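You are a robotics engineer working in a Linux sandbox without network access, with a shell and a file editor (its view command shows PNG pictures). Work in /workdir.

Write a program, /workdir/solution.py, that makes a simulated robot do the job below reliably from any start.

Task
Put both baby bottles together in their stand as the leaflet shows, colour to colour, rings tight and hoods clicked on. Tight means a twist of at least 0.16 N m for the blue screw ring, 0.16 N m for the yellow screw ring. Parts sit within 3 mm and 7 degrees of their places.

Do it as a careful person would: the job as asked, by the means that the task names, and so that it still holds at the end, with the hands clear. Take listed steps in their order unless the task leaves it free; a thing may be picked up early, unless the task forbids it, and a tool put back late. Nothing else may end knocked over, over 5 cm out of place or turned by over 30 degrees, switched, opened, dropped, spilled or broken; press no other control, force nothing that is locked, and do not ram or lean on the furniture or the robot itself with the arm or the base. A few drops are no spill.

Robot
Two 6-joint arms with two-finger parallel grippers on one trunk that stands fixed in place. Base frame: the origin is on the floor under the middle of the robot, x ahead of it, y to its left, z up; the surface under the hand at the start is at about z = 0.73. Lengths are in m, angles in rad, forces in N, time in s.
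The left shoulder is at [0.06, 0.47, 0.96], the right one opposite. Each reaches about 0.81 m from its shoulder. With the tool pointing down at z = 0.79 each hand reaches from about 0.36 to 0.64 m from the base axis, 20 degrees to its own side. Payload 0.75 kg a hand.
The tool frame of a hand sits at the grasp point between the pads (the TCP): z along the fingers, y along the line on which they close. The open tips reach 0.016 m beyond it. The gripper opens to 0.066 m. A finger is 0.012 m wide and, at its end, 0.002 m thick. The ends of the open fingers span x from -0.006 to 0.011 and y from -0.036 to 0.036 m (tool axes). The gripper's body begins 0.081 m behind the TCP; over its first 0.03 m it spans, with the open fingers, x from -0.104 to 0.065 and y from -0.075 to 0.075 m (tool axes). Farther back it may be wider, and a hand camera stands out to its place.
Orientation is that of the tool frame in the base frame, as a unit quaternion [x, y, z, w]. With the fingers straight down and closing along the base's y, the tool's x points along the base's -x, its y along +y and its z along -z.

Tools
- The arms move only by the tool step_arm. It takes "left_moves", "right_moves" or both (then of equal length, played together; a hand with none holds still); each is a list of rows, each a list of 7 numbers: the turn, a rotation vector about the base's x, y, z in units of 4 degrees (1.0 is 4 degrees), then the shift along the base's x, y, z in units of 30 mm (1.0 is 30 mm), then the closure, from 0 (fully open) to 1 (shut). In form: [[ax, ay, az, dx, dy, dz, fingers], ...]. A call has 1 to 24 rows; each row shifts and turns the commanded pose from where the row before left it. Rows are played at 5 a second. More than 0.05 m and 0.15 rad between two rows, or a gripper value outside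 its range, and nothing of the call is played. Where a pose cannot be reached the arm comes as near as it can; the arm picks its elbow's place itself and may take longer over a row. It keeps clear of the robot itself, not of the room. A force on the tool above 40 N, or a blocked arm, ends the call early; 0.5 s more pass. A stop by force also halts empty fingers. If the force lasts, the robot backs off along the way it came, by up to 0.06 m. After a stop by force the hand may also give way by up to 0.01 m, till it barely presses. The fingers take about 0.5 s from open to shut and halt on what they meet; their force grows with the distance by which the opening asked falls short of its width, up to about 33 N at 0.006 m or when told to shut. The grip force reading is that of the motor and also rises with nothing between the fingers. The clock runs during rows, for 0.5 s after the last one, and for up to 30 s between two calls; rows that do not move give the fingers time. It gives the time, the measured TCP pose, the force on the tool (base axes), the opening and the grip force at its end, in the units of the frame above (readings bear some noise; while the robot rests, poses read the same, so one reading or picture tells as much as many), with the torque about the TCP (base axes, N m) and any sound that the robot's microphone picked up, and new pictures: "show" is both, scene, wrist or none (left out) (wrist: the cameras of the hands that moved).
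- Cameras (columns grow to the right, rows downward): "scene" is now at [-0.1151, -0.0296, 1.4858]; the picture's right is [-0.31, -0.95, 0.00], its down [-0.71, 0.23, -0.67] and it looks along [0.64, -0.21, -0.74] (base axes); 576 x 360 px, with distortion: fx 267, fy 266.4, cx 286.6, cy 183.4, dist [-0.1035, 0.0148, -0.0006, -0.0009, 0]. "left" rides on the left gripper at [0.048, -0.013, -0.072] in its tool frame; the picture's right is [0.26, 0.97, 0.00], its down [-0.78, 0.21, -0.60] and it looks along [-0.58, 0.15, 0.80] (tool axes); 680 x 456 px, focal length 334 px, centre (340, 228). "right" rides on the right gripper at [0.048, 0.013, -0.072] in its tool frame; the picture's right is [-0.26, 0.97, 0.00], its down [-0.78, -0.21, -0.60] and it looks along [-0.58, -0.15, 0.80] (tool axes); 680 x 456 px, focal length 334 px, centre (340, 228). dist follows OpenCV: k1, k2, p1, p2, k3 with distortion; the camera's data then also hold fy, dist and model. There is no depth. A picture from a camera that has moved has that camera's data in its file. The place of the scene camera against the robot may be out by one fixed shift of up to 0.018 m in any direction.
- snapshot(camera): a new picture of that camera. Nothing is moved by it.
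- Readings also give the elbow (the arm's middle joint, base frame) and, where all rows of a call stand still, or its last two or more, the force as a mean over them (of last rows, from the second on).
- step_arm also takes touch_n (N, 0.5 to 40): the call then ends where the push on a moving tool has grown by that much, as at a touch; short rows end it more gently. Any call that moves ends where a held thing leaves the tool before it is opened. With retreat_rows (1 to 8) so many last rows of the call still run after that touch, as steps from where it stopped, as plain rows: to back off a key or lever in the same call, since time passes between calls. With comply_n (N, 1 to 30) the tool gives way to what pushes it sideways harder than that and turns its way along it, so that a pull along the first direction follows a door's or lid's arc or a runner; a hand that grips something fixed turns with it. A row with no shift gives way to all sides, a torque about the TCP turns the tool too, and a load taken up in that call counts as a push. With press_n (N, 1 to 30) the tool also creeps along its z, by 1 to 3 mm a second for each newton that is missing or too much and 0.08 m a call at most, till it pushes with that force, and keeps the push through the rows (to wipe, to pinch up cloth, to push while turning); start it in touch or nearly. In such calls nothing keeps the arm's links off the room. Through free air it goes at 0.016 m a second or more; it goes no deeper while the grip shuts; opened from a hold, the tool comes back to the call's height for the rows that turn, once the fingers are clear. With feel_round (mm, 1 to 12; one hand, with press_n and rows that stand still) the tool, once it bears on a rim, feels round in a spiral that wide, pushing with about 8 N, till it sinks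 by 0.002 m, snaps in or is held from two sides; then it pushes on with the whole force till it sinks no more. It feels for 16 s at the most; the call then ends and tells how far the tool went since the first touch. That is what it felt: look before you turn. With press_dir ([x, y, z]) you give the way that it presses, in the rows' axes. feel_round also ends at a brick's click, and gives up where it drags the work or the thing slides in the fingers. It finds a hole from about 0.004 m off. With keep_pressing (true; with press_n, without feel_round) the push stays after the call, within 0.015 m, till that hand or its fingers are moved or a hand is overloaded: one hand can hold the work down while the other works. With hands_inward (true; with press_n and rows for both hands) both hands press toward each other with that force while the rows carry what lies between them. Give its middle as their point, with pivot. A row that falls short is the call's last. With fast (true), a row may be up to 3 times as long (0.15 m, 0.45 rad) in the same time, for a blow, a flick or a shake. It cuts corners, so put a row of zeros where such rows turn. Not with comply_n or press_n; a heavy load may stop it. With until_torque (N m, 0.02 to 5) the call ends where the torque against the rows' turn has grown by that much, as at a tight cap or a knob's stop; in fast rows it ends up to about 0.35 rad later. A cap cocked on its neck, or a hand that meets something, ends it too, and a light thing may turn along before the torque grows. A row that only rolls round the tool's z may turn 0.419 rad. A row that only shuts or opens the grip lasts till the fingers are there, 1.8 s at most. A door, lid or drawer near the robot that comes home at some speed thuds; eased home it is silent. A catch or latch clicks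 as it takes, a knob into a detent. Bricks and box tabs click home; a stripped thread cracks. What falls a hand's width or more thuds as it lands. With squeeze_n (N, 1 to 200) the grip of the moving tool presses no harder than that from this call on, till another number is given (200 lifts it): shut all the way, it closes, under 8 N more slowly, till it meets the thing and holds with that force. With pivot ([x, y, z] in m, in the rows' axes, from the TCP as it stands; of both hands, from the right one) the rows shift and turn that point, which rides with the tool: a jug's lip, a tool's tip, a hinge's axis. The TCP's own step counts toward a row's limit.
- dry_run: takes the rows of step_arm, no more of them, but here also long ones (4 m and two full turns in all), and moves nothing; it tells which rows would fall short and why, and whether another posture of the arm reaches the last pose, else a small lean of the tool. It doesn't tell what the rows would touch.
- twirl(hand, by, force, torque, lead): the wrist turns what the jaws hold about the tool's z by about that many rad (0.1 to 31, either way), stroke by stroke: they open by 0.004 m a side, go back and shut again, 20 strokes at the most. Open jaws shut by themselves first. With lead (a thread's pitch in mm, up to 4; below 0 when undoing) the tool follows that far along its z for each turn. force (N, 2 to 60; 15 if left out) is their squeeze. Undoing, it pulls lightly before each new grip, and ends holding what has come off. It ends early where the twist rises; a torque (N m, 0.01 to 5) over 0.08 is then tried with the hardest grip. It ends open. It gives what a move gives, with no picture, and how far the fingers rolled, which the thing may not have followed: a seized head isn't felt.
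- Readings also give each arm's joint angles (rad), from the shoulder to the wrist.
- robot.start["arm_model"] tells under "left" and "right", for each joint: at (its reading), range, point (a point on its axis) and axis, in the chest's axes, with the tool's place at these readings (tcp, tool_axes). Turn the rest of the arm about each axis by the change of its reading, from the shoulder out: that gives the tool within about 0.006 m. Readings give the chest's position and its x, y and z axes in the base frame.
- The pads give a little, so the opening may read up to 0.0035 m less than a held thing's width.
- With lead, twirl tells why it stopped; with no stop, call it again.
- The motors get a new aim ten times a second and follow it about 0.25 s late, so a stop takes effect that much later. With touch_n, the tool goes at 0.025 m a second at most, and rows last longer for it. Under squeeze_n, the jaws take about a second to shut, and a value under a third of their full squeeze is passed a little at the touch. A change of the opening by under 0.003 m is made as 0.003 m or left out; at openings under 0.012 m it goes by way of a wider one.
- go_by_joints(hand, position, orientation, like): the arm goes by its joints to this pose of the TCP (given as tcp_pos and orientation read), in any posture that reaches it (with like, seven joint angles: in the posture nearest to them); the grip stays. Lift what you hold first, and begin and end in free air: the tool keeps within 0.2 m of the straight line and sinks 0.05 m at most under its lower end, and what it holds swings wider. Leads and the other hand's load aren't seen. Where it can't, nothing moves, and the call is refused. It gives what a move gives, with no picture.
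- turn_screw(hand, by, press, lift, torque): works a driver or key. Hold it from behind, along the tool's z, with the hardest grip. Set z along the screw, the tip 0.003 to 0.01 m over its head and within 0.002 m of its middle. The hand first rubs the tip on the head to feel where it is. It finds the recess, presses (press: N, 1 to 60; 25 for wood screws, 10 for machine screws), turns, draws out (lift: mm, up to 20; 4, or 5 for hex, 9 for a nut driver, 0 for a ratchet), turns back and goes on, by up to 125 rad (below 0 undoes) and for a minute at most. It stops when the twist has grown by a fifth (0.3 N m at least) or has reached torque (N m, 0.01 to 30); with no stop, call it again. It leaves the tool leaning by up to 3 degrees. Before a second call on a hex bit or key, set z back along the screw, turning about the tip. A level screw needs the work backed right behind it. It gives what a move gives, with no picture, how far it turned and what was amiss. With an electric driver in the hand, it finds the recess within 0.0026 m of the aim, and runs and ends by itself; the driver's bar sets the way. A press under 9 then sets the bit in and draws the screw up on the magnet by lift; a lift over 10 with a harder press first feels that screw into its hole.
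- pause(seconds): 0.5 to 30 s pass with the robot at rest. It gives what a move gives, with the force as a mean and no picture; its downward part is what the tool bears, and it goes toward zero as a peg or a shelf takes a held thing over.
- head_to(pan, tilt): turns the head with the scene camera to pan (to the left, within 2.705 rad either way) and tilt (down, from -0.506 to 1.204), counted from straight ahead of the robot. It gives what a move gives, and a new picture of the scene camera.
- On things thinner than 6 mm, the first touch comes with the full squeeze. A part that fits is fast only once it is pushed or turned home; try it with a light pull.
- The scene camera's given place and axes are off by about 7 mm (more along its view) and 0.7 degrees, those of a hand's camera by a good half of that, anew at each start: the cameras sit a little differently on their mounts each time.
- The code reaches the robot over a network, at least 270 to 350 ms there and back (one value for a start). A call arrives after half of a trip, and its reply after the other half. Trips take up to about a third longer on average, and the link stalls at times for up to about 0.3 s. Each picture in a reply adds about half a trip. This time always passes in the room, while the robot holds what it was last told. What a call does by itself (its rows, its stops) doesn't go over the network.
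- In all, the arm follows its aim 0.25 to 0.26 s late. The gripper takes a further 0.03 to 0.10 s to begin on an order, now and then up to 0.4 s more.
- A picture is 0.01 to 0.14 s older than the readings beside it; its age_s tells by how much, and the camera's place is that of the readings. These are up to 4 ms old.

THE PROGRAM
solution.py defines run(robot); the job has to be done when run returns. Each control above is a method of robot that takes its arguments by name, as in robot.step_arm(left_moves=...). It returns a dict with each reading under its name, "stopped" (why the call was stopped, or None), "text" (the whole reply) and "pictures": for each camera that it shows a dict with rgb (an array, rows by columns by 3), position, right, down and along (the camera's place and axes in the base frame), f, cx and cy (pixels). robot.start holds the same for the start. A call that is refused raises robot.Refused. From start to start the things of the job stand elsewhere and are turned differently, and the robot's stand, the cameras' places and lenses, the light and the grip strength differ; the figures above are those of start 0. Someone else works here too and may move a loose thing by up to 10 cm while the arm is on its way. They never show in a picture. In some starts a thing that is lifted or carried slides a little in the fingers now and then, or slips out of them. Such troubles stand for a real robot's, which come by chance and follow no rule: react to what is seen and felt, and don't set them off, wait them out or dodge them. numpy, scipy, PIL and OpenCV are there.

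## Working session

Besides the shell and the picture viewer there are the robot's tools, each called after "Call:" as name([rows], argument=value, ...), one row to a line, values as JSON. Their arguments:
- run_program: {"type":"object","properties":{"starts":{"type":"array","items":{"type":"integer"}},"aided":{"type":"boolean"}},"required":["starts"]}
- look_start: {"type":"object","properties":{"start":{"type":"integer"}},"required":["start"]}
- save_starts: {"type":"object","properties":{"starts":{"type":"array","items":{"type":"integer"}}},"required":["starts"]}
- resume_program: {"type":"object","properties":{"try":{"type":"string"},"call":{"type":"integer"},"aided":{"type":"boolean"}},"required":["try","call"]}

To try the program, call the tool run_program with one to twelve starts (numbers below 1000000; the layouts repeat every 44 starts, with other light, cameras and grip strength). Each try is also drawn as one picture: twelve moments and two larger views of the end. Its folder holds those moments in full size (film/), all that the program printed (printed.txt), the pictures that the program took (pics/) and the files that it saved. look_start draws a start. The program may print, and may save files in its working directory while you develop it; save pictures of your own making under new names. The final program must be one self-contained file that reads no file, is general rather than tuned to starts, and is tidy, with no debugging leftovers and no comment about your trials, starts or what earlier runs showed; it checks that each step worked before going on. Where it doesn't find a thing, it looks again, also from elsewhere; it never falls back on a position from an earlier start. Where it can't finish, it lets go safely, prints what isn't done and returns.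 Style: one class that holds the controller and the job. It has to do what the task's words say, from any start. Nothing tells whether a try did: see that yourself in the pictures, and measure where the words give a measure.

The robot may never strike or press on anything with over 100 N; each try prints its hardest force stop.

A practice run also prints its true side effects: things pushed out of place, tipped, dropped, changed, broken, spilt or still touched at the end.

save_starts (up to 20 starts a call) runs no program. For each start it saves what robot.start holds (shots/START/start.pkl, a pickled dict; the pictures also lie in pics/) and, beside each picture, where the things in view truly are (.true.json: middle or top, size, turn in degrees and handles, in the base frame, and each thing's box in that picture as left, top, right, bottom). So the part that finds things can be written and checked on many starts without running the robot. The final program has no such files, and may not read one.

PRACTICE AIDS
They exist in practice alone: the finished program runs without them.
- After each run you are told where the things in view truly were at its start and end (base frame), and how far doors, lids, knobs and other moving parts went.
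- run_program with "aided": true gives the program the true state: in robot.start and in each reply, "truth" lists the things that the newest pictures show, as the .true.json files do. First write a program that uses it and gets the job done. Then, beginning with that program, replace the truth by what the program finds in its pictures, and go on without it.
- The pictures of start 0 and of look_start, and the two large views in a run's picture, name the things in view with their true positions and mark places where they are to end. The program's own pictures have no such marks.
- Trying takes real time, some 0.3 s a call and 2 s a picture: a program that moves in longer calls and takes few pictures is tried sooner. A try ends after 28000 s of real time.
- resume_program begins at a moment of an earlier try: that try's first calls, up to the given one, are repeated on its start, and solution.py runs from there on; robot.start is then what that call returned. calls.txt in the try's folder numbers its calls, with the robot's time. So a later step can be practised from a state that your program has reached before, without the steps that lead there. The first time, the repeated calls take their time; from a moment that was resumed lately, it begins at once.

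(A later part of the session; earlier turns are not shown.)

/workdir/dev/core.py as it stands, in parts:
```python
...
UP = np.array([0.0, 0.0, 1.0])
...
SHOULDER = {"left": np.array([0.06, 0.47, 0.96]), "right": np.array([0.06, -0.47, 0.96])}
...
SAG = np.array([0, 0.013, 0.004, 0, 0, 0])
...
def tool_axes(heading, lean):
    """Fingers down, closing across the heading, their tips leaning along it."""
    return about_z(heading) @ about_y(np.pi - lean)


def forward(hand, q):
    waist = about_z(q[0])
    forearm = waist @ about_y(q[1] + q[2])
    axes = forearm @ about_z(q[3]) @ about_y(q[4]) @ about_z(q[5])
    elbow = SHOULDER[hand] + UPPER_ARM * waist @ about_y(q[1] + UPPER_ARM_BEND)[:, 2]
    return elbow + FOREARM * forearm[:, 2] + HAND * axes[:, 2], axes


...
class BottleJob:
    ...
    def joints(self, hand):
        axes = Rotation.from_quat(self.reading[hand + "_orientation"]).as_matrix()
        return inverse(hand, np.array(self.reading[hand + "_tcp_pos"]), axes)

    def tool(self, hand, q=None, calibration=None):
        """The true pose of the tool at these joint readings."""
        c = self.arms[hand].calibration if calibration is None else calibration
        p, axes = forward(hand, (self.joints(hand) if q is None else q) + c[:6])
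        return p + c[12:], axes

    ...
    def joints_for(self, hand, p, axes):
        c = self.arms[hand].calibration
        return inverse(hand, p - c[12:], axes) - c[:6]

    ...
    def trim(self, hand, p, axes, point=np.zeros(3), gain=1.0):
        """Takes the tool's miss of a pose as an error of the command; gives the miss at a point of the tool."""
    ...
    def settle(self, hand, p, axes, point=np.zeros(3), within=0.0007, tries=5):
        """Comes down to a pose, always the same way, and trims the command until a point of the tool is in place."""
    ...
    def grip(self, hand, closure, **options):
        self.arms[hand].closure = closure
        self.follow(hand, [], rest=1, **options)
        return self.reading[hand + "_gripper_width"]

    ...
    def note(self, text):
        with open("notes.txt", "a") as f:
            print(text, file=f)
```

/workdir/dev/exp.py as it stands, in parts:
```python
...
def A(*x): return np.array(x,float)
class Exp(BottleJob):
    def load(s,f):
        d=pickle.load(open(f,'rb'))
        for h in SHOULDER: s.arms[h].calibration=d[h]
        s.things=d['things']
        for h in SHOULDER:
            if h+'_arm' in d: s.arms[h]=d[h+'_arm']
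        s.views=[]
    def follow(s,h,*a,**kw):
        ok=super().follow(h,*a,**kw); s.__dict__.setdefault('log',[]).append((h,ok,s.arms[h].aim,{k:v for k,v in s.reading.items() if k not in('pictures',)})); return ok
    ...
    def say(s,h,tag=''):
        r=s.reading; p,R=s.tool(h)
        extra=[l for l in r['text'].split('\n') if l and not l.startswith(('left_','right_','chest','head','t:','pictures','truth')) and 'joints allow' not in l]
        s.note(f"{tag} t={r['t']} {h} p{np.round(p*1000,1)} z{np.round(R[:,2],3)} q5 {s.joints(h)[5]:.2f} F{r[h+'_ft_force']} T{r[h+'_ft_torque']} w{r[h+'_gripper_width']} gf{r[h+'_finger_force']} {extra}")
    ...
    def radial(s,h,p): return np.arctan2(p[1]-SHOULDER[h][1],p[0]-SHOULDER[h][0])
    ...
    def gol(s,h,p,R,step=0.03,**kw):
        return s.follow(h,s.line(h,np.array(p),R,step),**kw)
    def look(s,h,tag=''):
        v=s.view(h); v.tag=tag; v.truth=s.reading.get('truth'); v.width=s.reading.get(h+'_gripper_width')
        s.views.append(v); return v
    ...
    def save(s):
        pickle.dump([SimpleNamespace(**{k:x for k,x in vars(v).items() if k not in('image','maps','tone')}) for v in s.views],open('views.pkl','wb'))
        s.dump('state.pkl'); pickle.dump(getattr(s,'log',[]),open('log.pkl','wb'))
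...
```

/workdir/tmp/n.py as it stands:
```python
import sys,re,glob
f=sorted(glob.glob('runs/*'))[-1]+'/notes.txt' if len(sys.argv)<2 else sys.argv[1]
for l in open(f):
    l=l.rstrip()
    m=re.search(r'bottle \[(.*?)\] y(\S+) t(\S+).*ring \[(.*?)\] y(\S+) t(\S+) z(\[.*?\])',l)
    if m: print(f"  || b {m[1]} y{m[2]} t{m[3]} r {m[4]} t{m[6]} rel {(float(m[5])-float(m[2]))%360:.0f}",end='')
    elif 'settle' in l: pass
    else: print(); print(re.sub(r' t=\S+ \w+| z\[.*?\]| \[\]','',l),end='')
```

```bash
cd /workdir; ls runs/027_start13 runs/027_start13/pics | head -30; cat runs/027_start13/printed.txt | tail -30; python3 tmp/n.py | tail -70; cat shots/13/pics/000_scene.true.json
```

```text
runs/027_start13:
calls.txt
film
film.png
log.pkl
notes.txt
pics
printed.txt
solution.py
state.pkl
views.pkl

runs/027_start13/pics:
230_right.json
230_right.png
235_left.json
235_left.png
238_left.json
238_left.png
240_left.json
240_left.png
242_left.json
242_left.png
244_left.json
244_left.png
246_left.json
246_left.png
248_left.json
248_left.png
250_left.json
-0.52 T 0.89 0.84 w 0.0529 rel 128 b -110.0 z 0.859
fit [np.float64(0.45569620253164556)] [ 0.39050974 -0.12729524  0.85061071]
0.40 T 0.55 0.47 w 0.0533 rel 128 b -110.0 z 0.86
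0.37 T 0.61 0.54 w 0.0533 rel 128 b -110.0 z 0.859
0.34 T 0.54 0.52 w 0.0533 rel 128 b -110.0 z 0.859
0.31 T 0.63 0.58 w 0.0533 rel 128 b -110.0 z 0.859
0.28 T 0.64 0.67 w 0.0529 rel 128 b -110.0 z 0.859
0.25 T 0.78 0.79 w 0.0529 rel 128 b -110.0 z 0.859
0.22 T 0.92 0.89 w 0.0529 rel 128 b -110.0 z 0.859
0.19 T 0.96 0.93 w 0.0533 rel 128 b -110.0 z 0.859
0.16 T 1.05 0.81 w 0.0533 rel 128 b -111.0 z 0.859
0.13 T 0.82 0.74 w 0.0533 rel 129 b -113.0 z 0.859
0.10 T 0.91 0.85 w 0.0533 rel 128 b -114.0 z 0.859
0.07 T 0.91 0.86 w 0.0533 rel 128 b -115.0 z 0.859
0.04 T 0.92 0.83 w 0.0533 rel 129 b -116.0 z 0.859
0.01 T 0.91 0.46 w 0.0533 rel 129 b -116.0 z 0.859
-0.02 T 0.57 0.45 w 0.0529 rel 129 b -116.0 z 0.859
-0.05 T 0.57 0.53 w 0.0526 rel 128 b -115.0 z 0.859
-0.08 T 0.6 0.53 w 0.0522 rel 128 b -115.0 z 0.859
-0.11 T 0.79 0.79 w 0.0522 rel 128 b -115.0 z 0.859
-0.14 T 0.8 0.75 w 0.0522 rel 128 b -115.0 z 0.859
-0.17 T 0.79 0.74 w 0.0522 rel 128 b -115.0 z 0.859
-0.20 T 0.62 0.65 w 0.0518 rel 128 b -115.0 z 0.859
-0.23 T 0.64 0.56 w 0.0511 rel 128 b -115.0 z 0.859
-0.26 T 0.3 0.22 w 0.0504 rel 128 b -115.0 z 0.859
-0.29 T 0.31 0.34 w 0.05 rel 128 b -115.0 z 0.859
-0.32 T 0.3 0.29 w 0.0493 rel 128 b -115.0 z 0.859
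-0.35 T 0.57 0.52 w 0.0493 rel 128 b -115.0 z 0.859
-0.38 T 0.39 0.38 w 0.0486 rel 128 b -115.0 z 0.859
-0.41 T 0.49 0.42 w 0.0482 rel 128 b -115.0 z 0.859
-0.44 T -0.03 -0.05 w 0.0468 rel 129 b -115.0 z 0.86
-0.54 T 0.04 0.03 w 0.0443 rel 129 b -115.0 z 0.86
fit [np.float64(0.16167664670658682)] [ 0.39563321 -0.12477278  0.851784  ]
0.40 T 0.51 0.37 w 0.0518 rel 128 b -115.0 z 0.859
0.37 T 0.58 0.56 w 0.0515 rel 128 b -115.0 z 0.859
0.34 T 0.56 0.51 w 0.0511 rel 128 b -115.0 z 0.859
0.31 T 0.63 0.67 w 0.0511 rel 128 b -115.0 z 0.859
0.28 T 0.82 0.58 w 0.0511 rel 128 b -115.0 z 0.859
0.25 T 0.63 0.58 w 0.0508 rel 128 b -115.0 z 0.859
0.22 T 0.11 0.07 w 0.0497 rel 129 b -115.0 z 0.859
0.12 T 0.31 0.32 w 0.0475 rel 129 b -115.0 z 0.859
0.09 T 0.49 0.14 w 0.0468 rel 129 b -115.0 z 0.859
-0.01 T 0.97 0.89 w 0.0468 rel 129 b -118.0 z 0.86
-0.04 T 1.05 1.01 w 0.0468 rel 129 b -119.0 z 0.86
-0.07 T 1.11 1.1 w 0.0468 rel 128 b -120.0 z 0.86
-0.10 T 0.79 0.74 w 0.0464 rel 128 b -122.0 z 0.86
-0.13 T 0.55 0.53 w 0.045 rel 129 b -122.0 z 0.86
-0.16 T 0.59 0.48 w 0.0443 rel 129 b -122.0 z 0.86
-0.19 T 0.59 0.58 w 0.0432 rel 128 b -121.0 z 0.86
-0.22 T 0.72 0.57 w 0.0425 rel 128 b -121.0 z 0.86
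-0.25 T 0.65 0.7 w 0.0418 rel 128 b -121.0 z 0.86
-0.28 T 0.82 0.74 w 0.041 rel 129 b -122.0 z 0.86
-0.31 T 0.2 0.2 w 0.0382 rel 128 b -121.0 z 0.86
-0.34 T 0.3 0.23 w 0.0371 rel 128 b -121.0 z 0.86
-0.37 T 0.26 0.26 w 0.0356 rel 128 b -121.0 z 0.86
-0.40 T 0.35 0.28 w 0.0349 rel 128 b -121.0 z 0.86
-0.43 T 0.32 0.31 w 0.0338 rel 128 b -121.0 z 0.86
-0.46 T 0.4 0.02 w 0.0 rel 132 b -121.0 z 0.86
-0.56 T 0.13 0.06 w 0.0 rel 132 b -121.0 z 0.86
fit [np.float64(0.12903225806451613)] [ 0.39169121 -0.1215374   0.85207285]
0.40 T 0.13 0.02 w 0.0 rel 109 b -120.0 z 0.859
0.30 T 0.14 0.11 w 0.0 rel 104 b -120.0 z 0.859
0.20 T 0.12 0.07 w 0.0 rel 101 b -120.0 z 0.859
0.10 T 0.14 0.09 w 0.0 rel 98 b -120.0 z 0.859
0.00 T 0.16 0.05 w 0.0 rel 97 b -120.0 z 0.859
-0.10 T 0.17 0.09 w 0.0 rel 94 b -120.0 z 0.859
-0.20 T 0.13 0.07 w 0.0 rel 92 b -120.0 z 0.859
-0.30 T 0.14 0.07 w 0.0 rel 90 b -120.0 z 0.859
-0.40 T 0.14 0.05 w 0.0 rel 90 b -120.0 z 0.859
-0.50 T 0.06 0.07 w 0.0 rel 88 b -120.0 z 0.859{"time_s": 0.0, "things": [{"name": "blue baby bottle", "centre": [0.5, 0.098, 0.796], "size": [0.054, 0.054, 0.112], "yaw": 70.0, "tilt": 0, "foot_top_z": [0.74, 0.852], "box": [246, 98, 267, 138]}, {"name": "bottle teat", "centre": [0.304, -0.075, 0.764], "size": [0.043, 0.043, 0.049], "yaw": 80.0, "tilt": 0, "foot_top_z": [0.74, 0.789], "box": [312, 178, 328, 195]}, {"name": "yellow baby bottle", "centre": [0.455, -0.256, 0.796], "size": [0.054, 0.054, 0.112], "yaw": -105.0, "tilt": 0, "foot_top_z": [0.74, 0.852], "box": [371, 111, 399, 151]}, {"name": "bottle teat", "centre": [0.495, -0.089, 0.764], "size": [0.043, 0.043, 0.049], "yaw": -43.0, "tilt": 0, "foot_top_z": [0.74, 0.789], "box": [314, 121, 330, 137]}, {"name": "blue screw ring", "centre": [0.308, -0.265, 0.75], "size": [0.054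, 0.054, 0.021], "yaw": 42.0, "tilt": 0, "foot_top_z": [0.74, 0.761], "box": [381, 177, 404, 197]}, {"name": "blue bottle hood", "centre": [0.38, 0.167, 0.764], "size": [0.053, 0.053, 0.048], "yaw": 90.0, "tilt": 0, "foot_top_z": [0.74, 0.787], "box": [219, 149, 240, 172]}, {"name": "yellow screw ring", "centre": [0.274, -0.168, 0.75], "size": [0.054, 0.054, 0.021], "yaw": 61.0, "tilt": 0, "foot_top_z": [0.74, 0.761], "box": [346, 187, 369, 209]}, {"name": "yellow bottle hood", "centre": [0.386, -0.344, 0.764], "size": [0.053, 0.053, 0.048], "yaw": -92.0, "tilt": 0, "foot_top_z": [0.74, 0.788], "box": [406, 149, 429, 172]}, {"name": "bottle stand", "centre": [0.4, -0.065, 0.759], "size": [0.2, 0.09, 0.038], "yaw": -90.0, "tilt": 0, "foot_top_z": [0.74, 0.778], "box": [278, 142, 352, 172]}, {"name": "green draining board", "centre": [0.37, -0.065, 0.735], "size": [0.56, 0.3, 0.01], "yaw": -90.0, "tilt": 0, "foot_top_z": [0.73, 0.74], "box": [205, 126, 428, 218]}]}
```

View /workdir/start0/pics/000_scene.png

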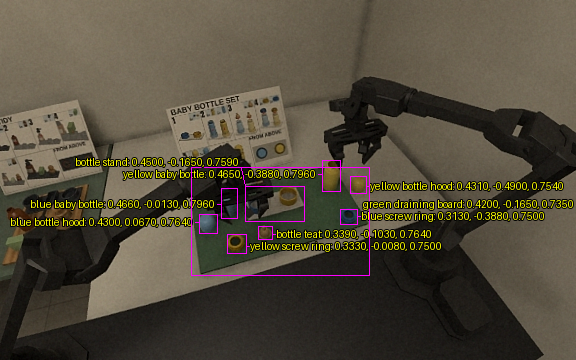

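```bash
cd /workdir; cat > tmp/snd.py <<'E'
import sys,pickle; sys.path.insert(0,'dev')
from exp import *
for r in sys.argv[1:]:
    try: L=pickle.load(open(f'runs/{r}/log.pkl','rb'))
    except Exception as e: print(r,e); continue
    keys=set(); lines={}
    for h,ok,aim,d in L:
        keys|=set(d)
        for l in d['text'].split('\n'):
            if l and not l.startswith(('left_','right_','chest','head','t:','pictures','truth')): lines.setdefault(l[:150],[]).append(d['t'])
    print(r,len(L),[k for k in keys if not k.startswith(('left','right'))])
    for l,t in lines.items(): print('   ',len(t),t[:3],l)
E
python3 tmp/snd.py 024_start13 025_start13 026_start13 027_start13 | cut -c1-220 | head -60; tail -5 runs/027_start13/calls.txt; python3 tmp/n.py runs/025_start13/notes.txt | cut -c1-260 | head -90
```

```text
024_start13 101 ['truth', 'stopped', 't', 'text', 'chest axes', 'head pan, tilt', 'chest position']
    24 [391.4, 395.2, 398.9] right joints allow a turn about the tool's z of: [3.491, -2.443]
    16 [407.4, 422.1, 426.4] left joints allow a turn about the tool's z of: [4.014, -2.094]
    4 [413.6, 450.8, 488.2] right joints allow a turn about the tool's z of: [3.142, -2.793]
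    30 [416.1, 453.3, 490.7] right joints allow a turn about the tool's z of: [2.967, -2.967]
    3 [418.6, 455.8, 493.2] right joints allow a turn about the tool's z of: [2.793, -3.316]
    12 [421.0, 424.0, 425.3] right joints allow a turn about the tool's z of: [2.443, -3.491]
    2 [485.8, 526.5] right joints allow a turn about the tool's z of: [3.491, -2.618]
    1 [534.0] right joints allow a turn about the tool's z of: [2.618, -3.316]
    9 [552.0, 553.0, 556.7] right joints allow a turn about the tool's z of: [2.967, -3.142]
025_start13 180 ['truth', 'stopped', 't', 'stopped in row 17 (right hand)', 'text', 'chest axes', 'head pan, tilt', 'chest position']
    3 [186.2, 187.2, 188.5] right joints allow a turn about the tool's z of: [2.967, -2.967]
    1 [190.9] right joints allow a turn about the tool's z of: [4.014, -2.094]
    89 [194.6, 198.3, 202.0] right joints allow a turn about the tool's z of: [4.014, -1.92]
    63 [213.4, 216.2, 217.3] right joints allow a turn about the tool's z of: [1.92, -4.014]
    22 [214.5, 233.4, 253.1] left joints allow a turn about the tool's z of: [4.014, -2.094]
    2 [626.2, 629.0] right joints allow a turn about the tool's z of: [2.443, -3.665]
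    1 [626.2] stopped in row 17 (right hand): the torque grew by the amount asked; the commanded pose is now the measured one
026_start13 92 ['truth', 'stopped in row 1 (right hand)', 'stopped', 't', 'text', 'chest axes', 'head pan, tilt', 'chest position']
    9 [630.2, 744.0, 745.1] right joints allow a turn about the tool's z of: [2.443, -3.491]
    16 [632.6, 652.3, 656.0] right joints allow a turn about the tool's z of: [2.967, -2.967]
    5 [639.1, 642.8, 646.4] left joints allow a turn about the tool's z of: [2.967, -2.967]
    4 [672.9, 674.0, 700.4] right joints allow a turn about the tool's z of: [3.142, -2.967]
    10 [675.5, 676.6, 690.9] right joints allow a turn about the tool's z of: [3.142, -2.793]
    8 [678.1, 679.2, 680.7] right joints allow a turn about the tool's z of: [3.316, -2.618]
    2 [683.3, 684.4] right joints allow a turn about the tool's z of: [3.491, -2.443]
    4 [712.9, 714.0, 715.2] right joints allow a turn about the tool's z of: [2.967, -3.142]
    1 [716.5] stopped in row 1 (right hand): the held thing left the tool; the commanded pose is now the measured one
    8 [718.0, 719.1, 720.4] right joints allow a turn about the tool's z of: [2.793, -3.142]
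    2 [727.5, 728.5] right joints allow a turn about the tool's z of: [2.793, -3.316]
    10 [729.8, 730.9, 732.2] right joints allow a turn about the tool's z of: [2.618, -3.316]
    2 [741.7, 742.8] right joints allow a turn about the tool's z of: [2.618, -3.491]
    4 [753.8, 754.9, 756.2] right joints allow a turn about the tool's z of: [2.443, -3.665]
    8 [758.6, 759.7, 761.0] right joints allow a turn about the tool's z of: [2.269, -3.665]
027_start13 194 ['truth', 'stopped in row 13 (right hand)', 'stopped in row 1 (right hand)', 'stopped', 't', 'text', 'chest axes', 'head pan, tilt', 'stops so far', 'chest position']
    1 [388.7] right joints allow a turn about the tool's z of: [2.094, -4.014]
    10 [391.2, 433.9, 509.5] right joints allow a turn about the tool's z of: [2.967, -2.967]
    84 [397.8, 401.4, 405.1] left joints allow a turn about the tool's z of: [2.967, -2.967]
    25 [413.1, 414.2, 417.9] right joints allow a turn about the tool's z of: [3.491, -2.443]
    14 [424.5, 426.8, 481.0] right joints allow a turn about the tool's z of: [3.316, -2.618]
    8 [429.2, 495.2, 497.6] right joints allow a turn about the tool's z of: [3.142, -2.793]
    5 [431.5, 504.7, 507.1] right joints allow a turn about the tool's z of: [3.142, -2.967]
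    5 [436.3, 519.1, 521.5] right joints allow a turn about the tool's z of: [2.967, -3.142]
    10 [438.6, 523.9, 526.3] right joints allow a turn about the tool's z of: [2.793, -3.142]
    12 [440.9, 443.3, 539.2] right joints allow a turn about the tool's z of: [2.618, -3.316]
    5 [445.7, 448.1, 548.8] right joints allow a turn about the tool's z of: [2.618, -3.491]
    9 [450.4, 452.8, 455.4] right joints allow a turn about the tool's z of: [2.443, -3.491]
    2 [492.8, 577.0] right joints allow a turn about the tool's z of: [3.316, -2.793]
    4 [533.9, 536.3, 608.0] right joints allow a turn about the tool's z of: [2.793, -3.316]
    1 [628.0] stopped in row 1 (right hand): the held thing left the tool; the commanded pose is now the measured one
    24 [651.1, 654.6, 656.1] stops so far: 1, the hardest at 42 N
    1 [651.1] stopped in row 13 (right hand): the force on the tool passed its limit at 42 N (the readings are from after the stop); the commanded pose is now the m
370 676.6 s step_arm
371 677.6 s step_arm
372 679.1 s step_arm
373 680.3 s step_arm
374 682.0 s step_arm

press p[ 395.9 -123.2  873.2] q5 -1.03 F[0.8, 2.7, 18.5] T[0.18, -0.09, -0.14] w0.0536 gf32.8
turn 0.08 p[ 392.5 -122.2  872.2] q5 1.02 F[-0.6, -2.0, 19.7] T[0.05, 0.0, 0.1] w0.0536 gf32.9  || b 0.4, -0.123, 0.804 y-89.0 t1 r 0.4, -0.123, 0.865 t1 rel 68
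miss [3.  2.3 4.4] [1.1 0.6 2.5]
press p[ 395.9 -123.9  869.6] q5 -1.04 F[0.4, 2.0, 13.8] T[0.22, 0.13, 0.0] w0.0536 gf33.1
turn 0.08 p[ 392.8 -121.5  868.3] q5 1.03 F[0.6, -0.5, 12.9] T[0.39, -0.04, 0.11] w0.0536 gf33.3  || b 0.4, -0.123, 0.804 y-90.0 t0 r 0.4, -0.123, 0.864 t0 rel 1
miss [-0.1  0.2  0.5] [-0.2 -0.1  0.3]
press p[ 396.4 -123.1  871.1] q5 -1.04 F[-0.3, 0.7, 13.8] T[0.21, -0.15, -0.21] w0.0536 gf32.5
turn 0.08 p[ 394.3 -121.8  870.7] q5 1.03 F[0.9, -1.5, 13.7] T[0.41, -0.05, 0.13] w0.0536 gf33.2  || b 0.401, -0.123, 0.804 y-92.0 t0 r 0.4, -0.123, 0.864 t0 rel 294
miss [1.1 0.2 0.4] [ 0.2 -0.8 -0.4]
press p[ 396.8 -122.4  871.2] q5 -1.03 F[0.3, 0.1, 15.0] T[0.23, 0.03, -0.04] w0.0536 gf33.0
turn 0.08 p[ 394.6 -122.   870.3] q5 1.02 F[-0.4, -2.2, 15.5] T[0.18, 0.02, 0.08] w0.0536 gf33.4  || b 0.401, -0.123, 0.804 y-93.0 t0 r 0.401, -0.124, 0.863 t0 rel 226
miss [-1.3 -0.5 -0.2] [-1.4 -1.3 -0.6]
press p[ 397.7 -121.8  870.9] q5 -1.04 F[4.6, 2.8, 14.7] T[0.14, 0.14, -0.06] w0.0536 gf33.1
turn 0.08 p[ 395.3 -122.7  870. ] q5 1.03 F[0.8, -1.8, 14.9] T[0.21, 0.0, 0.1] w0.0536 gf33.0  || b 0.401, -0.124, 0.804 y-94.0 t1 r 0.4, -0.124, 0.863 t1 rel 158
miss [-0.2  0.8  0.5] [-0.3  0.5  0.4]
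press p[ 396.3 -123.   869.6] q5 -1.04 F[-1.1, -0.4, 14.8] T[0.21, -0.11, -0.06] w0.0536 gf32.9
turn 0.08 p[ 394.4 -122.4  868.5] q5 1.03 F[-1.0, -2.5, 16.5] T[0.1, 0.05, 0.12] w0.0536 gf33.3  || b 0.4, -0.124, 0.804 y-95.0 t0 r 0.4, -0.124, 0.862 t0 rel 89
miss [-0.4 -0.2 -0.2] [-0.3 -0.5  0.1]
press p[ 396.8 -123.   869.3] q5 -1.04 F[3.3, 0.3, 15.6] T[0.07, 0.08, 0.05] w0.0536 gf32.4
turn 0.08 p[ 395.3 -122.9  868.5] q5 1.02 F[-1.0, -1.9, 14.7] T[0.21, -0.02, 0.1] w0.0536 gf32.8  || b 0.4, -0.124, 0.804 y-97.0 t0 r 0.4, -0.124, 0.861 t0 rel 22
miss [-0.  -0.2 -0.2] [-0.  -0.5 -0. ]
press p[ 396.7 -121.9  868.6] q5 -1.04 F[1.6, 1.8, 14.3] T[0.21, -0.03, -0.11] w0.0533 gf32.9
turn 0.08 p[ 395.2 -122.3  867.6] q5 1.03 F[-0.8, -1.9, 15.6] T[0.26, 0.03, 0.1] w0.0533 gf32.6  || b 0.4, -0.124, 0.804 y-98.0 t0 r 0.4, -0.124, 0.861 t0 rel 313
miss [-0.7 -0.3  0.7] [-0.9 -0.7  0.4]
press p[ 396.4 -122.2  867.7] q5 -1.04 F[1.3, 1.3, 14.1] T[0.15, 0.09, -0.02] w0.0533 gf32.7
turn 0.08 p[ 395.2 -122.8  866.9] q5 1.02 F[0.6, -1.8, 13.9] T[0.31, -0.05, 0.11] w0.0533 gf32.8  || b 0.4, -0.125, 0.804 y-99.0 t0 r 0.4, -0.125, 0.86 t0 rel 246
miss [ 0.1 -0.5 -0.7] [-0.1 -0.6 -0.9]
press p[ 396.9 -121.6  868.7] q5 -1.04 F[2.2, 2.8, 19.4] T[-0.02, 0.18, -0.05] w0.0529 gf33.5
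turn 0.08 p[ 395.9 -123.3  868.1] q5 1.04 F[-0.6, -3.5, 17.0] T[0.06, 0.09, 0.09] w0.0529 gf33.2  || b 0.4, -0.125, 0.804 y-100.0 t0 r 0.399, -0.125, 0.86 t0 rel 178
miss [-1.1  0.3  0.5] [-1.1 -0.1  0.3]
press p[ 397.2 -122.8  866.9] q5 -1.04 F[1.3, 1.4, 14.7] T[0.22, -0.04, -0.08] w0.0533 gf32.8
turn 0.08 p[ 394.8 -123.3  866.3] q5 1.03 F[-1.7, -1.7, 15.8] T[0.2, 0.01, 0.21] w0.0533 gf32.8  || b 0.4, -0.125, 0.804 y-145.0 t0 r 0.4, -0.125, 0.859 t0 rel 154
miss [-0.1 -1.2  0.3] [-0.2 -1.3  0. ]
press p[ 396.7 -122.6  866.7] q5 -1.05 F[1.7, 2.4, 13.5] T[0.27, -0.1, -0.1] w0.0533 gf32.5
turn 0.08 p[ 395.8 -123.7  866.3] q5 1.04 F[-0.9, -1.8, 16.9] T[0.09, 0.15, 0.16] w0.0533 gf33.3  || b 0.4, -0.125, 0.804 y162.0 t0 r 0.4, -0.125, 0.859 t0 rel 138
miss [-0.1  0.3 -0.2] [-0.2  0.  -0.4]
press p[ 397.8 -122.4  867.1] q5 -1.05 F[2.0, 1.9, 16.6] T[0.18, 0.09, -0.07] w0.0536 gf32.8
turn 0.08 p[ 395.4 -123.8  865.9] q5 1.04 F[0.4, -0.9, 16.3] T[0.15, 0.07, 0.1] w0.0536 gf33.3  || b 0.4, -0.125, 0.804 y159.0 t0 r 0.4, -0.125, 0.859 t0 rel 72
miss [-0.5 -0.4 -0.2] [-0.5 -0.6 -0.4]
press p[ 397.1 -122.4  867. ] q5 -1.05 F[1.6, 1.3, 15.6] T[0.17, -0.01, -0.09] w0.0536 gf33.0
turn 0.08 p[ 395.8 -123.1  865.6] q5 1.03 F[-0.1, -3.9, 15.9] T[0.25, 0.04, 0.19] w0.0536 gf33.1  || b 0.4, -0.125, 0.804 y144.0 t0 r 0.4, -0.125, 0.858 t0 rel 19
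miss [-1.3 -0.1  0.6] [-1.  -0.4  0.9]
press p[ 396.6 -123.2  865.4] q5 -1.04 F[-0.6, 0.4, 14.6] T[0.22, -0.09, -0.06] w0.0536 gf32.9
turn 0.08 p[ 395.  -123.3  864.9] q5 1.03 F[0.1, -3.0, 15.9] T[0.15, -0.03, 0.15] w0.0536 gf33.0  || b 0.4, -0.125, 0.804 y76.0 t0 r 0.4, -0.125, 0.858 t0 rel 18
miss [ 0.  -0.8  0.9] [ 0.4 -1.   0.6]
press p[ 395.9 -122.7  865.7] q5 -1.04 F[1.5, 1.8, 14.6] T[0.16, 0.02, -0.06] w0.0536 gf32.6
turn 0.08 p[ 395.3 -123.3  865.1] q5 1.02 F[-2.5, -3.1, 14.3] T[0.24, -0.13, 0.23] w0.0536 gf32.7  || b 0.399, -0.125, 0.804 y8.0 t0 r 0.399, -0.125, 0.858 t0 rel 17
miss [-0.1 -0.9 -1. ] [-0.8 -1.  -0.9]
press p[ 397.1 -122.3  867.1] q5 -1.05 F[3.3, 3.3, 16.4] T[0.05, 0.02, -0.08] w0.0536 gf33.0
turn 0.08 p[ 396.3 -123.6  866.3] q5 1.03 F[-0.4, -3.4, 18.0] T[0.2, 0.11, 0.19] w0.0536 gf33.2  || b 0.399, -0.125, 0.804 y-58.0 t0 r 0.399, -0.125, 0.858 t0 rel 14
miss [-1.2  0.1  0.2] [-0.8 -0.5  0.5]
press p[ 396.8 -122.7  865.7] q5 -1.05 F[3.2, 2.8, 13.6] T[0.21, -0.04, -0.06] w0.0536 gf32.6
turn 0.08 p[ 394.9 -123.1  865. ] q5 1.04 F[-0.6, -3.8, 15.9] T[0.27, -0.06, 0.18] w0.0536 gf33.1  || b 0.399, -0.125, 0.804 y-127.0 t0 r 0.399, -0.125, 0.858 t0 rel 13
miss [-0.4 -0.7  0.5] [-0.4 -0.9  0.5]
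press p[ 396.1 -122.6  865.6] q5 -1.04 F[0.0, 0.9, 13.5] T[0.2, -0.06, -0.14] w0.0536 gf32.6
turn 0.08 p[ 395.4 -124.1  865. ] q5 1.03 F[0.9, -1.8, 14.9] T[0.14, 0.04, 0.18] w0.0536 gf32.9  || b 0.399, -0.126, 0.804 y164.0 t0 r 0.399, -0.126, 0.858 t0 rel 13
miss [ 0.2 -0.1  0.6] [-0.2 -0.6  0. ]
press p[ 396.8 -122.8  866.1] q5 -1.04 F[1.2, 1.8, 14.4] T[0.12, 0.01, -0.07] w0.0536 gf32.9
turn 0.08 p[ 395.5 -123.6  865.6] q5 1.03 F[-0.9, -3.0, 15.9] T[0.2, -0.1, 0.18] w0.0536 gf33.6  || b 0.398, -0.125, 0.804 y94.0 t0 r 0.398, -0.125, 0.858 t0 rel 13
miss [-1.1  0.1  0.7] [-0.8 -0.2  0.7]
press p[ 396.8 -123.8  865.2] q5 -1.04 F[-1.7, -0.9, 13.8] T[0.18, -0.27, 0.0] w0.0536 gf33.0
turn 0.08 p[ 394.7 -123.8  864.9] q5 1.02 F[0.3, -4.0, 15.3] T[0.22, -0.1, 0.19] w0.0536 gf32.8  || b 0.398, -0.126, 0.804 y24.0 t0 r 0.399, -0.126, 0.858 t0 rel 14
miss [-1.1 -1.1 -1.9] [-1.3 -2.2 -1.9]
press p[ 397.4 -121.5  867.9] q5 -1.04 F[2.1, 2.8, 16.8] T[0.04, 0.2, 0.0] w0.0533 gf32.9
turn 0.08 p[ 397.2 -122.5  868.3] q5 0.65 F[0.8, 0.3, 2.3] T[-0.26, 0.13, -0.07] w0.0533 gf32.8 ['stopped in row 17 (right hand): the torque grew by the amount asked; the commanded pose is now the measured one']  || b 0.401, -0.124, 0.804 y-28.0 t0 r 0.4, -0.1
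```

```bash
cd /workdir; cat runs/025_start13/solution.py; sed -n 170,185p runs/025_start13/calls.txt
```

```text
import sys; sys.path.insert(0,'/workdir/dev')
from exp import *
def run(robot):
    J=Exp(robot); J.load('/workdir/runs/019_start13/state.pkl')
    J.arms['right'].aim=(J.arms['right'].aim[0],J.arms['right'].aim[1])
    try: go(J)
    finally: J.save()
def go(J):
    h='right'
    b=J.get('yellow bottle'); p,R=J.tool(h); hd=J.radial(h,b.p)
    c=A(.3968,-.119,.855+.010); lean=.44
    def pose(a,dz=0):
        R=tool_axes(hd+a,lean); return c+UP*dz-R[:,2]*.009,R
    Q=lambda a,dz=0: J.joints_for(h,*pose(a,dz))
    J.gol(h,p,R); J.grip(h,0); J.gol(h,p+UP*.04,R); J.gol(h,*pose(.6,.04)); J.settle(h,*pose(.6)); a=.6
    limit=.08; press=14
    for stroke in range(22):
        if stroke:
            now=np.arctan2(*J.tool(h)[1][1::-1,1])-np.pi/2-hd
            J.follow(h,[Q(x) for x in np.linspace(now,.6,12)]); m=J.trim(h,*pose(.6)); J.follow(h,[Q(.6)]); J.note(f'miss {np.round(m*1000,1)} {np.round(J.trim(h,*pose(.6),gain=0)*1000,1)}')
        J.grip(h,1,squeeze_n=200)
        J.follow(h,[Q(.6)]*3,press=np.array([1,2,3])/3*press); J.say(h,'press')
        ok=J.follow(h,[Q(x) for x in np.linspace(.6,-.6,21)[1:]],press=press,until_torque=limit); J.say(h,f'turn {limit:.2f}'); tr(J)
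        if ok: J.follow(h,[Q(-.6)]*3,press=np.array([2,1,0])/3*press)
        else: limit+=.04; press=min(26,press+4)
        J.grip(h,0); c[2]=max(.849+.010,c[2]-.00055)
        if limit>.33: break
170 366.7 s step_arm
171 368.0 s step_arm
172 371.3 s step_arm
173 372.3 s step_arm
174 374.1 s step_arm
175 375.6 s step_arm
176 383.3 s step_arm
177 384.3 s step_arm
178 386.1 s step_arm
179 387.4 s step_arm
180 390.7 s step_arm
181 391.8 s step_arm
182 393.6 s step_arm
183 395.0 s step_arm
184 403.1 s step_arm
185 404.3 s step_arm
```

```bash
cd /workdir; cat > solution.py <<'E'
import sys; sys.path.insert(0,'/workdir/dev')
from exp import *
def run(robot):
    J=Exp(robot); J.load('/workdir/runs/025_start13/state.pkl')
    for h in SHOULDER: J.arms[h].aim=forward(h,J.joints(h)-SAG)
    try: go(J)
    finally: J.save()
def go(J):
    h='right'; p,R=J.tool(h)
    c=A(.3955,-.123,.8815); hd=J.radial(h,c)
    J.gol(h,p+UP*.04,R); J.gol(h,c+UP*.04,tool_axes(hd+1,0))
    Q=lambda a: J.joints_for(h,c,tool_axes(hd+a,0))
    def info():
        J.look('left'); J.views.pop(); T={t['name']:t for t in J.reading['truth']}
        if 'yellow screw ring' not in T: J.look(h); J.views.pop(); T={t['name']:t for t in J.reading['truth']}
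        a,b=T['yellow screw ring'],T['yellow baby bottle']
        return f"rel {(a['yaw']-b['yaw'])%360:.0f} b {b['yaw']} {a['centre']} t{a['tilt']}"
    J.settle(h,c,tool_axes(hd+1,0)); J.look(h,'open')
    for stroke,press in enumerate((28,28,33)):
        if stroke:
            J.follow(h,[Q(x) for x in np.linspace(-1,1,16)]); m=J.trim(h,c,tool_axes(hd+1,0)); J.follow(h,[Q(1)]); J.note(f'miss {np.round(m*1000,1)}')
        J.grip(h,1,squeeze_n=200); J.say(h,'grip'); J.look(h,'grip')
        J.follow(h,[Q(1)]*4,press=np.array([1,2,3,4])/4*press); J.say(h,'press'); J.look(h,'press')
        for a in np.arange(.8,-1.01,-.2):
            ok=J.follow(h,[Q(a+.1),Q(a)],press=press); r=J.reading; p,R=J.tool(h); T=r['right_ft_torque']; F=r['right_ft_force']; w=r['right_gripper_width']
            J.note(f'{a:.2f} p{np.round(p*1000,1)} F {F} T {T} w {w} {info()} {r["stopped"]}')
            if not ok: return
        J.look(h,'end')
        J.follow(h,[Q(-1)]*3,press=np.array([2,1,0])/3*press); J.grip(h,0)
E
```

```text
(no output)
```

Call:
resume_program(try="025_start13", call=179, aided=true)

```text
start 13: the program ran to its end; ended at 525 s after 91 calls; force stops 0; side effects: none; picture: runs/028_start13/film.png
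truly, at the start (base frame, m): blue baby bottle middle [0.5, 0.098, 0.796], turned 70.0 degrees; bottle teat middle [0.304, -0.075, 0.764], turned 80.0 degrees; yellow baby bottle middle [0.455, -0.256, 0.796], turned -105.0 degrees; bottle teat middle [0.495, -0.089, 0.764], turned -43.0 degrees; blue screw ring middle [0.308, -0.265, 0.75], turned 42.0 degrees; blue bottle hood middle [0.38, 0.167, 0.764], turned 90.0 degrees; yellow screw ring middle [0.274, -0.168, 0.75], turned 61.0 degrees; yellow bottle hood middle [0.386, -0.344, 0.764], turned -92.0 degrees; bottle stand middle [0.4, -0.065, 0.759], turned -90.0 degrees; green draining board middle [0.37, -0.065, 0.735], turned -90.0 degrees
truly, at the end (base frame, m): blue baby bottle middle [0.5, 0.097, 0.796], turned 70.0 degrees; bottle teat middle [0.397, -0.128, 0.878], turned -101.0 degrees; yellow baby bottle middle [0.397, -0.128, 0.804], turned 99.0 degrees; bottle teat middle [0.494, -0.09, 0.764], turned -43.0 degrees; blue screw ring middle [0.307, -0.266, 0.75], turned 42.0 degrees; blue bottle hood middle [0.38, 0.166, 0.764], turned 90.0 degrees; yellow screw ring middle [0.397, -0.128, 0.859], turned 99.0 degrees; yellow bottle hood middle [0.385, -0.345, 0.764], turned -92.0 degrees; bottle stand middle [0.398, -0.072, 0.759], turned -91.0 degrees; green draining board middle [0.369, -0.066, 0.735], turned -90.0 degrees; bottle leaflet middle [0.701, -0.047, 0.863], turned -100.0 degrees
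```

```bash
cd /workdir; cat $(ls -d runs/* | tail -1)/notes.txt | cut -c1-200
```

```text
   settle 0 miss [ 1.9 -3.5 -1.9] 0.007
   settle 1 miss [ 0.5 -0.6 -1. ] 0.007
   settle 2 miss [ 0.2  0.1 -0. ] 0.005
grip t=407.1 right p[ 395.3 -123.6  880.8] z[-0.     0.003 -1.   ] q5 -1.00 F[-0.2, 0.5, 4.0] T[0.0, 0.11, -0.05] w0.0461 gf32.9 []
press t=410.1 right p[ 395.1 -124.3  878.1] z[-0.002  0.004 -1.   ] q5 -1.00 F[3.2, 2.5, 29.0] T[0.01, 0.05, -0.04] w0.0461 gf32.6 []
0.80 p[ 395.2 -125.   878. ] F [-0.5, -1.0, 28.6] T [0.2, -0.28, 0.04] w 0.0461 rel 167 b -100.0 [0.399, -0.125, 0.859] t1 None
0.60 p[ 395.  -125.2  877.9] F [1.4, 2.2, 29.9] T [0.05, -0.22, 0.09] w 0.0461 rel 156 b -100.0 [0.4, -0.126, 0.859] t1 None
0.40 p[ 394.8 -125.2  877.7] F [3.1, 3.6, 31.2] T [-0.15, 0.01, 0.11] w 0.0461 rel 145 b -100.0 [0.4, -0.126, 0.859] t0 None
0.20 p[ 394.5 -125.3  877.6] F [3.4, 3.2, 31.9] T [-0.18, 0.01, 0.11] w 0.0461 rel 134 b -101.0 [0.4, -0.126, 0.859] t0 None
0.00 p[ 394.  -125.3  877.5] F [0.1, -0.5, 29.9] T [0.01, -0.14, 0.1] w 0.0461 rel 123 b -101.0 [0.399, -0.126, 0.859] t1 None
-0.20 p[ 393.9 -125.1  877.4] F [0.1, 1.9, 28.5] T [-0.22, -0.03, 0.09] w 0.0461 rel 112 b -101.0 [0.4, -0.126, 0.859] t0 None
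-0.40 p[ 393.7 -124.3  877.4] F [1.0, 0.9, 32.8] T [-0.23, 0.11, 0.1] w 0.0461 rel 101 b -102.0 [0.399, -0.126, 0.859] t0 None
-0.60 p[ 393.2 -124.   877.2] F [0.7, -1.2, 34.0] T [0.02, 0.14, 0.09] w 0.0461 rel 90 b -102.0 [0.399, -0.126, 0.859] t0 None
-0.80 p[ 393.2 -123.7  877.1] F [0.5, 0.5, 29.3] T [0.29, 0.17, 0.08] w 0.0461 rel 78 b -102.0 [0.399, -0.126, 0.859] t0 None
-1.00 p[ 393.3 -123.1  876.9] F [-1.0, -0.1, 29.6] T [0.42, 0.05, 0.13] w 0.0461 rel 68 b -103.0 [0.399, -0.126, 0.859] t0 None
miss [0.8 2.1 4.4]
grip t=448.6 right p[ 395.  -125.1  880.6] z[-0.009 -0.008 -1.   ] q5 -1.00 F[-3.2, -4.5, 0.2] T[0.1, -0.08, 0.01] w0.0461 gf33.0 []
press t=451.7 right p[ 395.4 -124.7  877.5] z[-0.009 -0.005 -1.   ] q5 -1.00 F[3.2, 3.0, 28.1] T[0.11, -0.05, -0.07] w0.0461 gf32.8 []
0.80 p[ 395.1 -124.9  877.3] F [-0.6, 0.3, 24.8] T [0.19, -0.32, 0.14] w 0.0461 rel 57 b -103.0 [0.399, -0.126, 0.859] t0 None
0.60 p[ 394.6 -124.9  877.2] F [-1.6, -2.2, 25.0] T [0.17, -0.32, 0.13] w 0.0461 rel 45 b -103.0 [0.399, -0.126, 0.859] t0 None
0.40 p[ 394.2 -124.9  877. ] F [2.1, -1.0, 28.4] T [0.05, -0.18, 0.03] w 0.0461 rel 35 b -104.0 [0.399, -0.126, 0.858] t0 None
0.20 p[ 394.1 -124.7  876.8] F [4.2, 4.5, 28.9] T [-0.15, 0.07, 0.12] w 0.0461 rel 24 b -104.0 [0.399, -0.126, 0.858] t0 None
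0.00 p[ 393.8 -124.7  876.7] F [1.5, 0.6, 27.2] T [-0.13, 0.1, 0.19] w 0.0461 rel 13 b -105.0 [0.399, -0.126, 0.858] t0 None
-0.20 p[ 393.6 -124.6  876.5] F [3.5, 1.8, 27.5] T [-0.11, 0.1, 0.22] w 0.0461 rel 2 b -105.0 [0.399, -0.126, 0.858] t0 None
-0.40 p[ 393.4 -124.8  876.5] F [3.6, 1.8, 26.1] T [0.02, 0.24, 0.32] w 0.0461 rel 359 b -113.0 [0.398, -0.126, 0.858] t0 None
-0.60 p[ 392.9 -124.2  876.5] F [-0.5, -1.9, 24.1] T [0.52, 0.14, 0.37] w 0.0461 rel 359 b -125.0 [0.398, -0.126, 0.858] t0 None
-0.80 p[ 392.6 -123.6  876.4] F [0.9, 0.0, 25.2] T [0.5, 0.2, 0.33] w 0.0461 rel 359 b -137.0 [0.398, -0.126, 0.858] t0 None
-1.00 p[ 392.6 -123.1  876.4] F [0.6, -1.4, 25.2] T [0.66, 0.0, 0.38] w 0.0461 rel 359 b -148.0 [0.398, -0.125, 0.858] t0 None
miss [-0.6  0.7  2.7]
grip t=490.2 right p[ 395.5 -124.4  878.9] z[-0.007 -0.012 -1.   ] q5 -1.00 F[1.2, 1.7, -0.5] T[-0.01, 0.12, 0.02] w0.0464 gf32.9 []
press t=493.2 right p[ 394.3 -124.6  877.2] z[-0.016 -0.01  -1.   ] q5 -1.00 F[0.3, 0.1, 26.2] T[0.27, -0.38, -0.02] w0.0464 gf32.7 []
0.80 p[ 393.9 -124.3  876.9] F [3.8, 3.5, 31.9] T [0.14, -0.28, 0.25] w 0.0464 rel 0 b -159.0 [0.398, -0.126, 0.858] t0 None
0.60 p[ 393.4 -124.8  876.9] F [5.9, 4.9, 31.1] T [-0.07, -0.15, 0.29] w 0.0464 rel 0 b -170.0 [0.398, -0.127, 0.858] t0 None
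0.40 p[ 393.6 -125.   876.6] F [6.4, 5.4, 30.6] T [-0.12, -0.04, 0.28] w 0.0464 rel 359 b 179.0 [0.398, -0.127, 0.858] t0 None
0.20 p[ 393.9 -125.   876.3] F [9.0, 7.0, 31.6] T [-0.21, 0.01, 0.29] w 0.0461 rel 359 b 168.0 [0.398, -0.127, 0.858] t0 None
0.00 p[ 393.4 -125.2  876.3] F [4.5, 2.3, 28.9] T [-0.09, -0.13, 0.33] w 0.0461 rel 0 b 156.0 [0.398, -0.127, 0.858] t0 None
-0.20 p[ 393.1 -124.9  876.5] F [4.8, 4.5, 29.2] T [-0.05, 0.26, 0.32] w 0.0461 rel 359 b 145.0 [0.397, -0.127, 0.858] t0 None
-0.40 p[ 392.5 -125.2  876.4] F [-0.5, -2.0, 26.8] T [0.29, 0.07, 0.33] w 0.0461 rel 359 b 134.0 [0.397, -0.127, 0.858] t0 None
-0.60 p[ 391.9 -124.9  876.3] F [1.4, 0.0, 26.5] T [0.26, 0.24, 0.29] w 0.0461 rel 359 b 122.0 [0.396, -0.127, 0.858] t0 None
-0.80 p[ 391.6 -124.1  876.5] F [1.4, -0.3, 29.3] T [0.7, 0.14, 0.42] w 0.0461 rel 359 b 111.0 [0.396, -0.126, 0.858] t1 None
-1.00 p[ 391.5 -123.6  876.7] F [2.0, -0.6, 28.2] T [0.74, 0.01, 0.4] w 0.0461 rel 359 b 100.0 [0.396, -0.126, 0.858] t1 None
```

View /workdir/runs/028_start13/film.png

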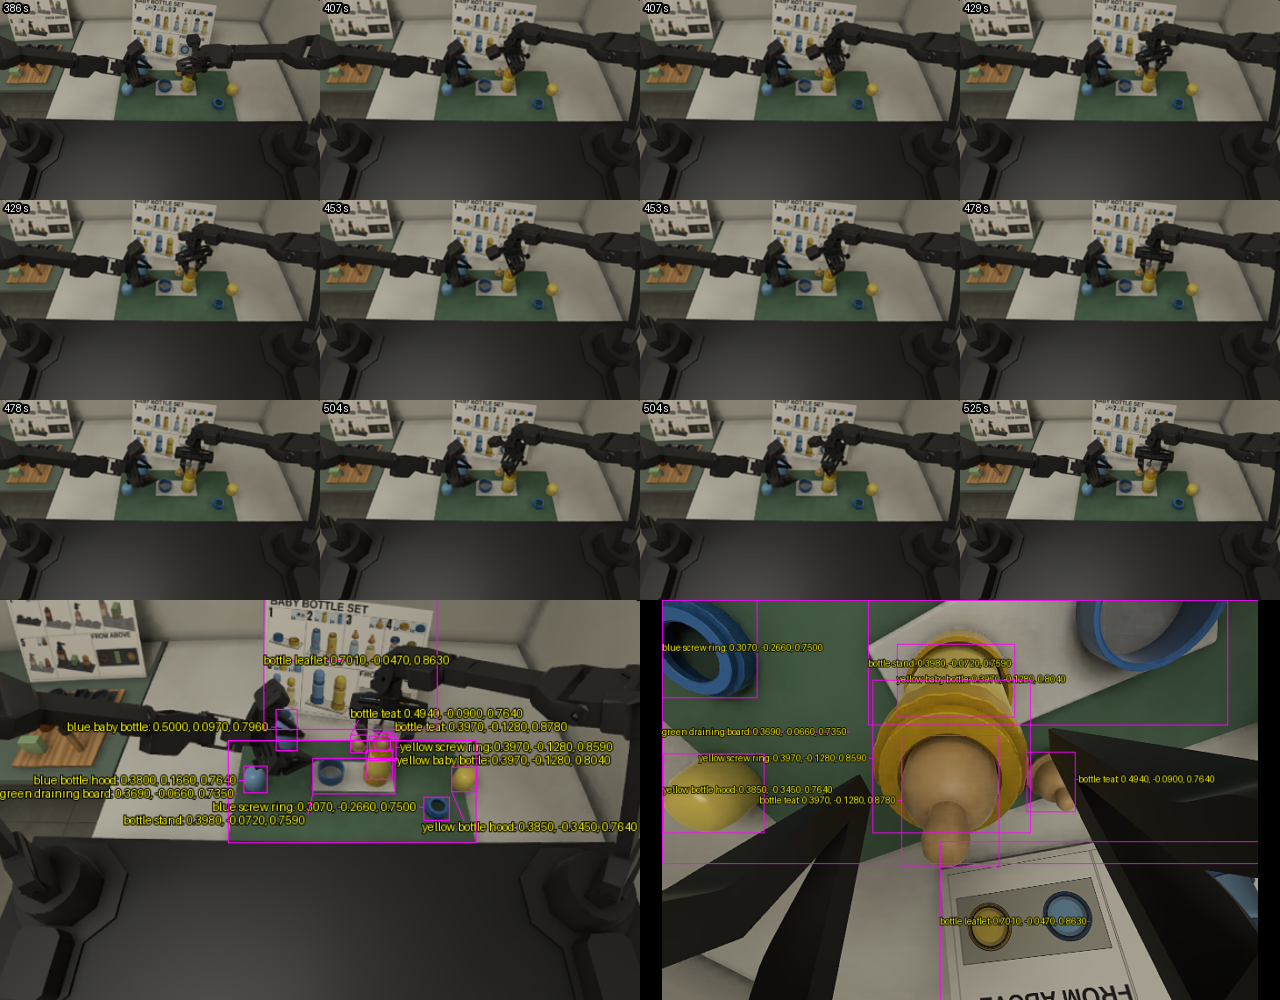

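```bash
cd /workdir; ls runs/028_start13/film; tail -3 runs/028_start13/calls.txt; python3 - <<'E'
import sys,pickle; sys.path.insert(0,'dev')
from exp import *
L=pickle.load(open('runs/028_start13/log.pkl','rb'))
print(L[-1][3]['text'][:1500]); 
for t in L[-2][3]['truth']: print(t)
E
```

```text
00_386s.png
01_407s.png
02_407s.png
03_429s.png
04_429s.png
05_453s.png
06_453s.png
07_478s.png
08_478s.png
09_504s.png
10_504s.png
11_525s.png
268 521.6 s step_arm
269 523.3 s step_arm
270 524.6 s step_arm
t: 524.6
left_tcp_pos: [0.3258, 0.0341, 0.9301]
left_orientation: [0.495, 0.722, -0.291, 0.386]
left_ft_force: [-1.2, 0.0, -0.4]
left_mean force: [-0.15, 0.34, 0.27]
left_ft_torque: [-0.03, 0.03, -0.02]
left_gripper_width: 0.0659
left_finger_force: 0.0
left_joint angles: [0.915, 0.229, 0.0, 2.082, -1.08, -0.318, 0.922]
left_elbow: [0.1368, 0.3701, 1.239]
right_tcp_pos: [0.3972, -0.1192, 0.8784]
right_orientation: [0.077, 0.997, -0.01, 0.024]
right_ft_force: [0.9, 0.2, -1.8]
right_mean force: [0.23, 0.04, -1.92]
right_ft_torque: [0.05, -0.05, -0.02]
right_gripper_width: 0.0659
right_finger_force: 0.1
right_joint angles: [0.826, 0.538, 0.0, 1.408, -0.052, 1.183, 0.998]
right_elbow: [0.1991, -0.32, 1.187]
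right joints allow a turn about the tool's z of: [1.92, -4.014]
chest position: [0.0001, -0.0001, 0.9602]
chest axes: [[1.0, 0.0, 0.0], [0.0, 1.0, 0.0], [0.0, 0.0, 1.0]]
head pan, tilt: [0.009, 1.019]
{'name': 'blue baby bottle', 'centre': [0.5, 0.097, 0.796], 'size': [0.054, 0.054, 0.112], 'yaw': 70.0, 'tilt': 0, 'foot_top_z': [0.74, 0.852]}
{'name': 'bottle teat', 'centre': [0.397, -0.126, 0.879], 'size': [0.043, 0.043, 0.049], 'yaw': -101.0, 'tilt': 1, 'foot_top_z': [0.854, 0.904]}
{'name': 'yellow baby bottle', 'centre': [0.397, -0.127, 0.805], 'size': [0.054, 0.054, 0.112], 'yaw': 99.0, 'tilt': 1, 'foot_top_z': [0.748, 0.861]}
{'name': 'bottle teat', 'centre': [0.494, -0.09, 0.764], 'size': [0.043, 0.043, 0.049], 'yaw': -43.0, 'tilt': 0, 'foot_top_z': [0.74, 0.789]}
{'name': 'blue screw ring', 'centre': [0.307, -0.266, 0.75], 'size': [0.054, 0.054, 0.021], 'yaw': 42.0, 'tilt': 0, 'foot_top_z': [0.74, 0.761]}
{'name': 'blue bottle hood', 'centre': [0.38, 0.166, 0.764], 'size': [0.053, 0.053, 0.048], 'yaw': 90.0, 'tilt': 0, 'foot_top_z': [0.74, 0.787]}
{'name': 'yellow screw ring', 'centre': [0.397, -0.126, 0.859], 'size': [0.054, 0.054, 0.021], 'yaw': 99.0, 'tilt': 1, 'foot_top_z': [0.848, 0.87]}
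{'name': 'yellow bottle hood', 'centre': [0.385, -0.345, 0.764], 'size': [0.053, 0.053, 0.048], 'yaw': -92.0, 'tilt': 0, 'foot_top_z': [0.74, 0.788]}
{'name': 'bottle stand', 'centre': [0.398, -0.072, 0.759], 'size': [0.2, 0.09, 0.038], 'yaw': -91.0, 'tilt': 0, 'foot_top_z': [0.74, 0.778]}
{'name': 'green draining board', 'centre': [0.369, -0.066, 0.735], 'size': [0.56, 0.3, 0.01], 'yaw': -90.0, 'tilt': 0, 'foot_top_z': [0.73, 0.74]}
{'name': 'bottle leaflet', 'centre': [0.701, -0.047, 0.863], 'size': [0.42, 0.193, 0.265], 'yaw': -100.0, 'tilt': 0, 'foot_top_z': [0.73, 0.995]}
```

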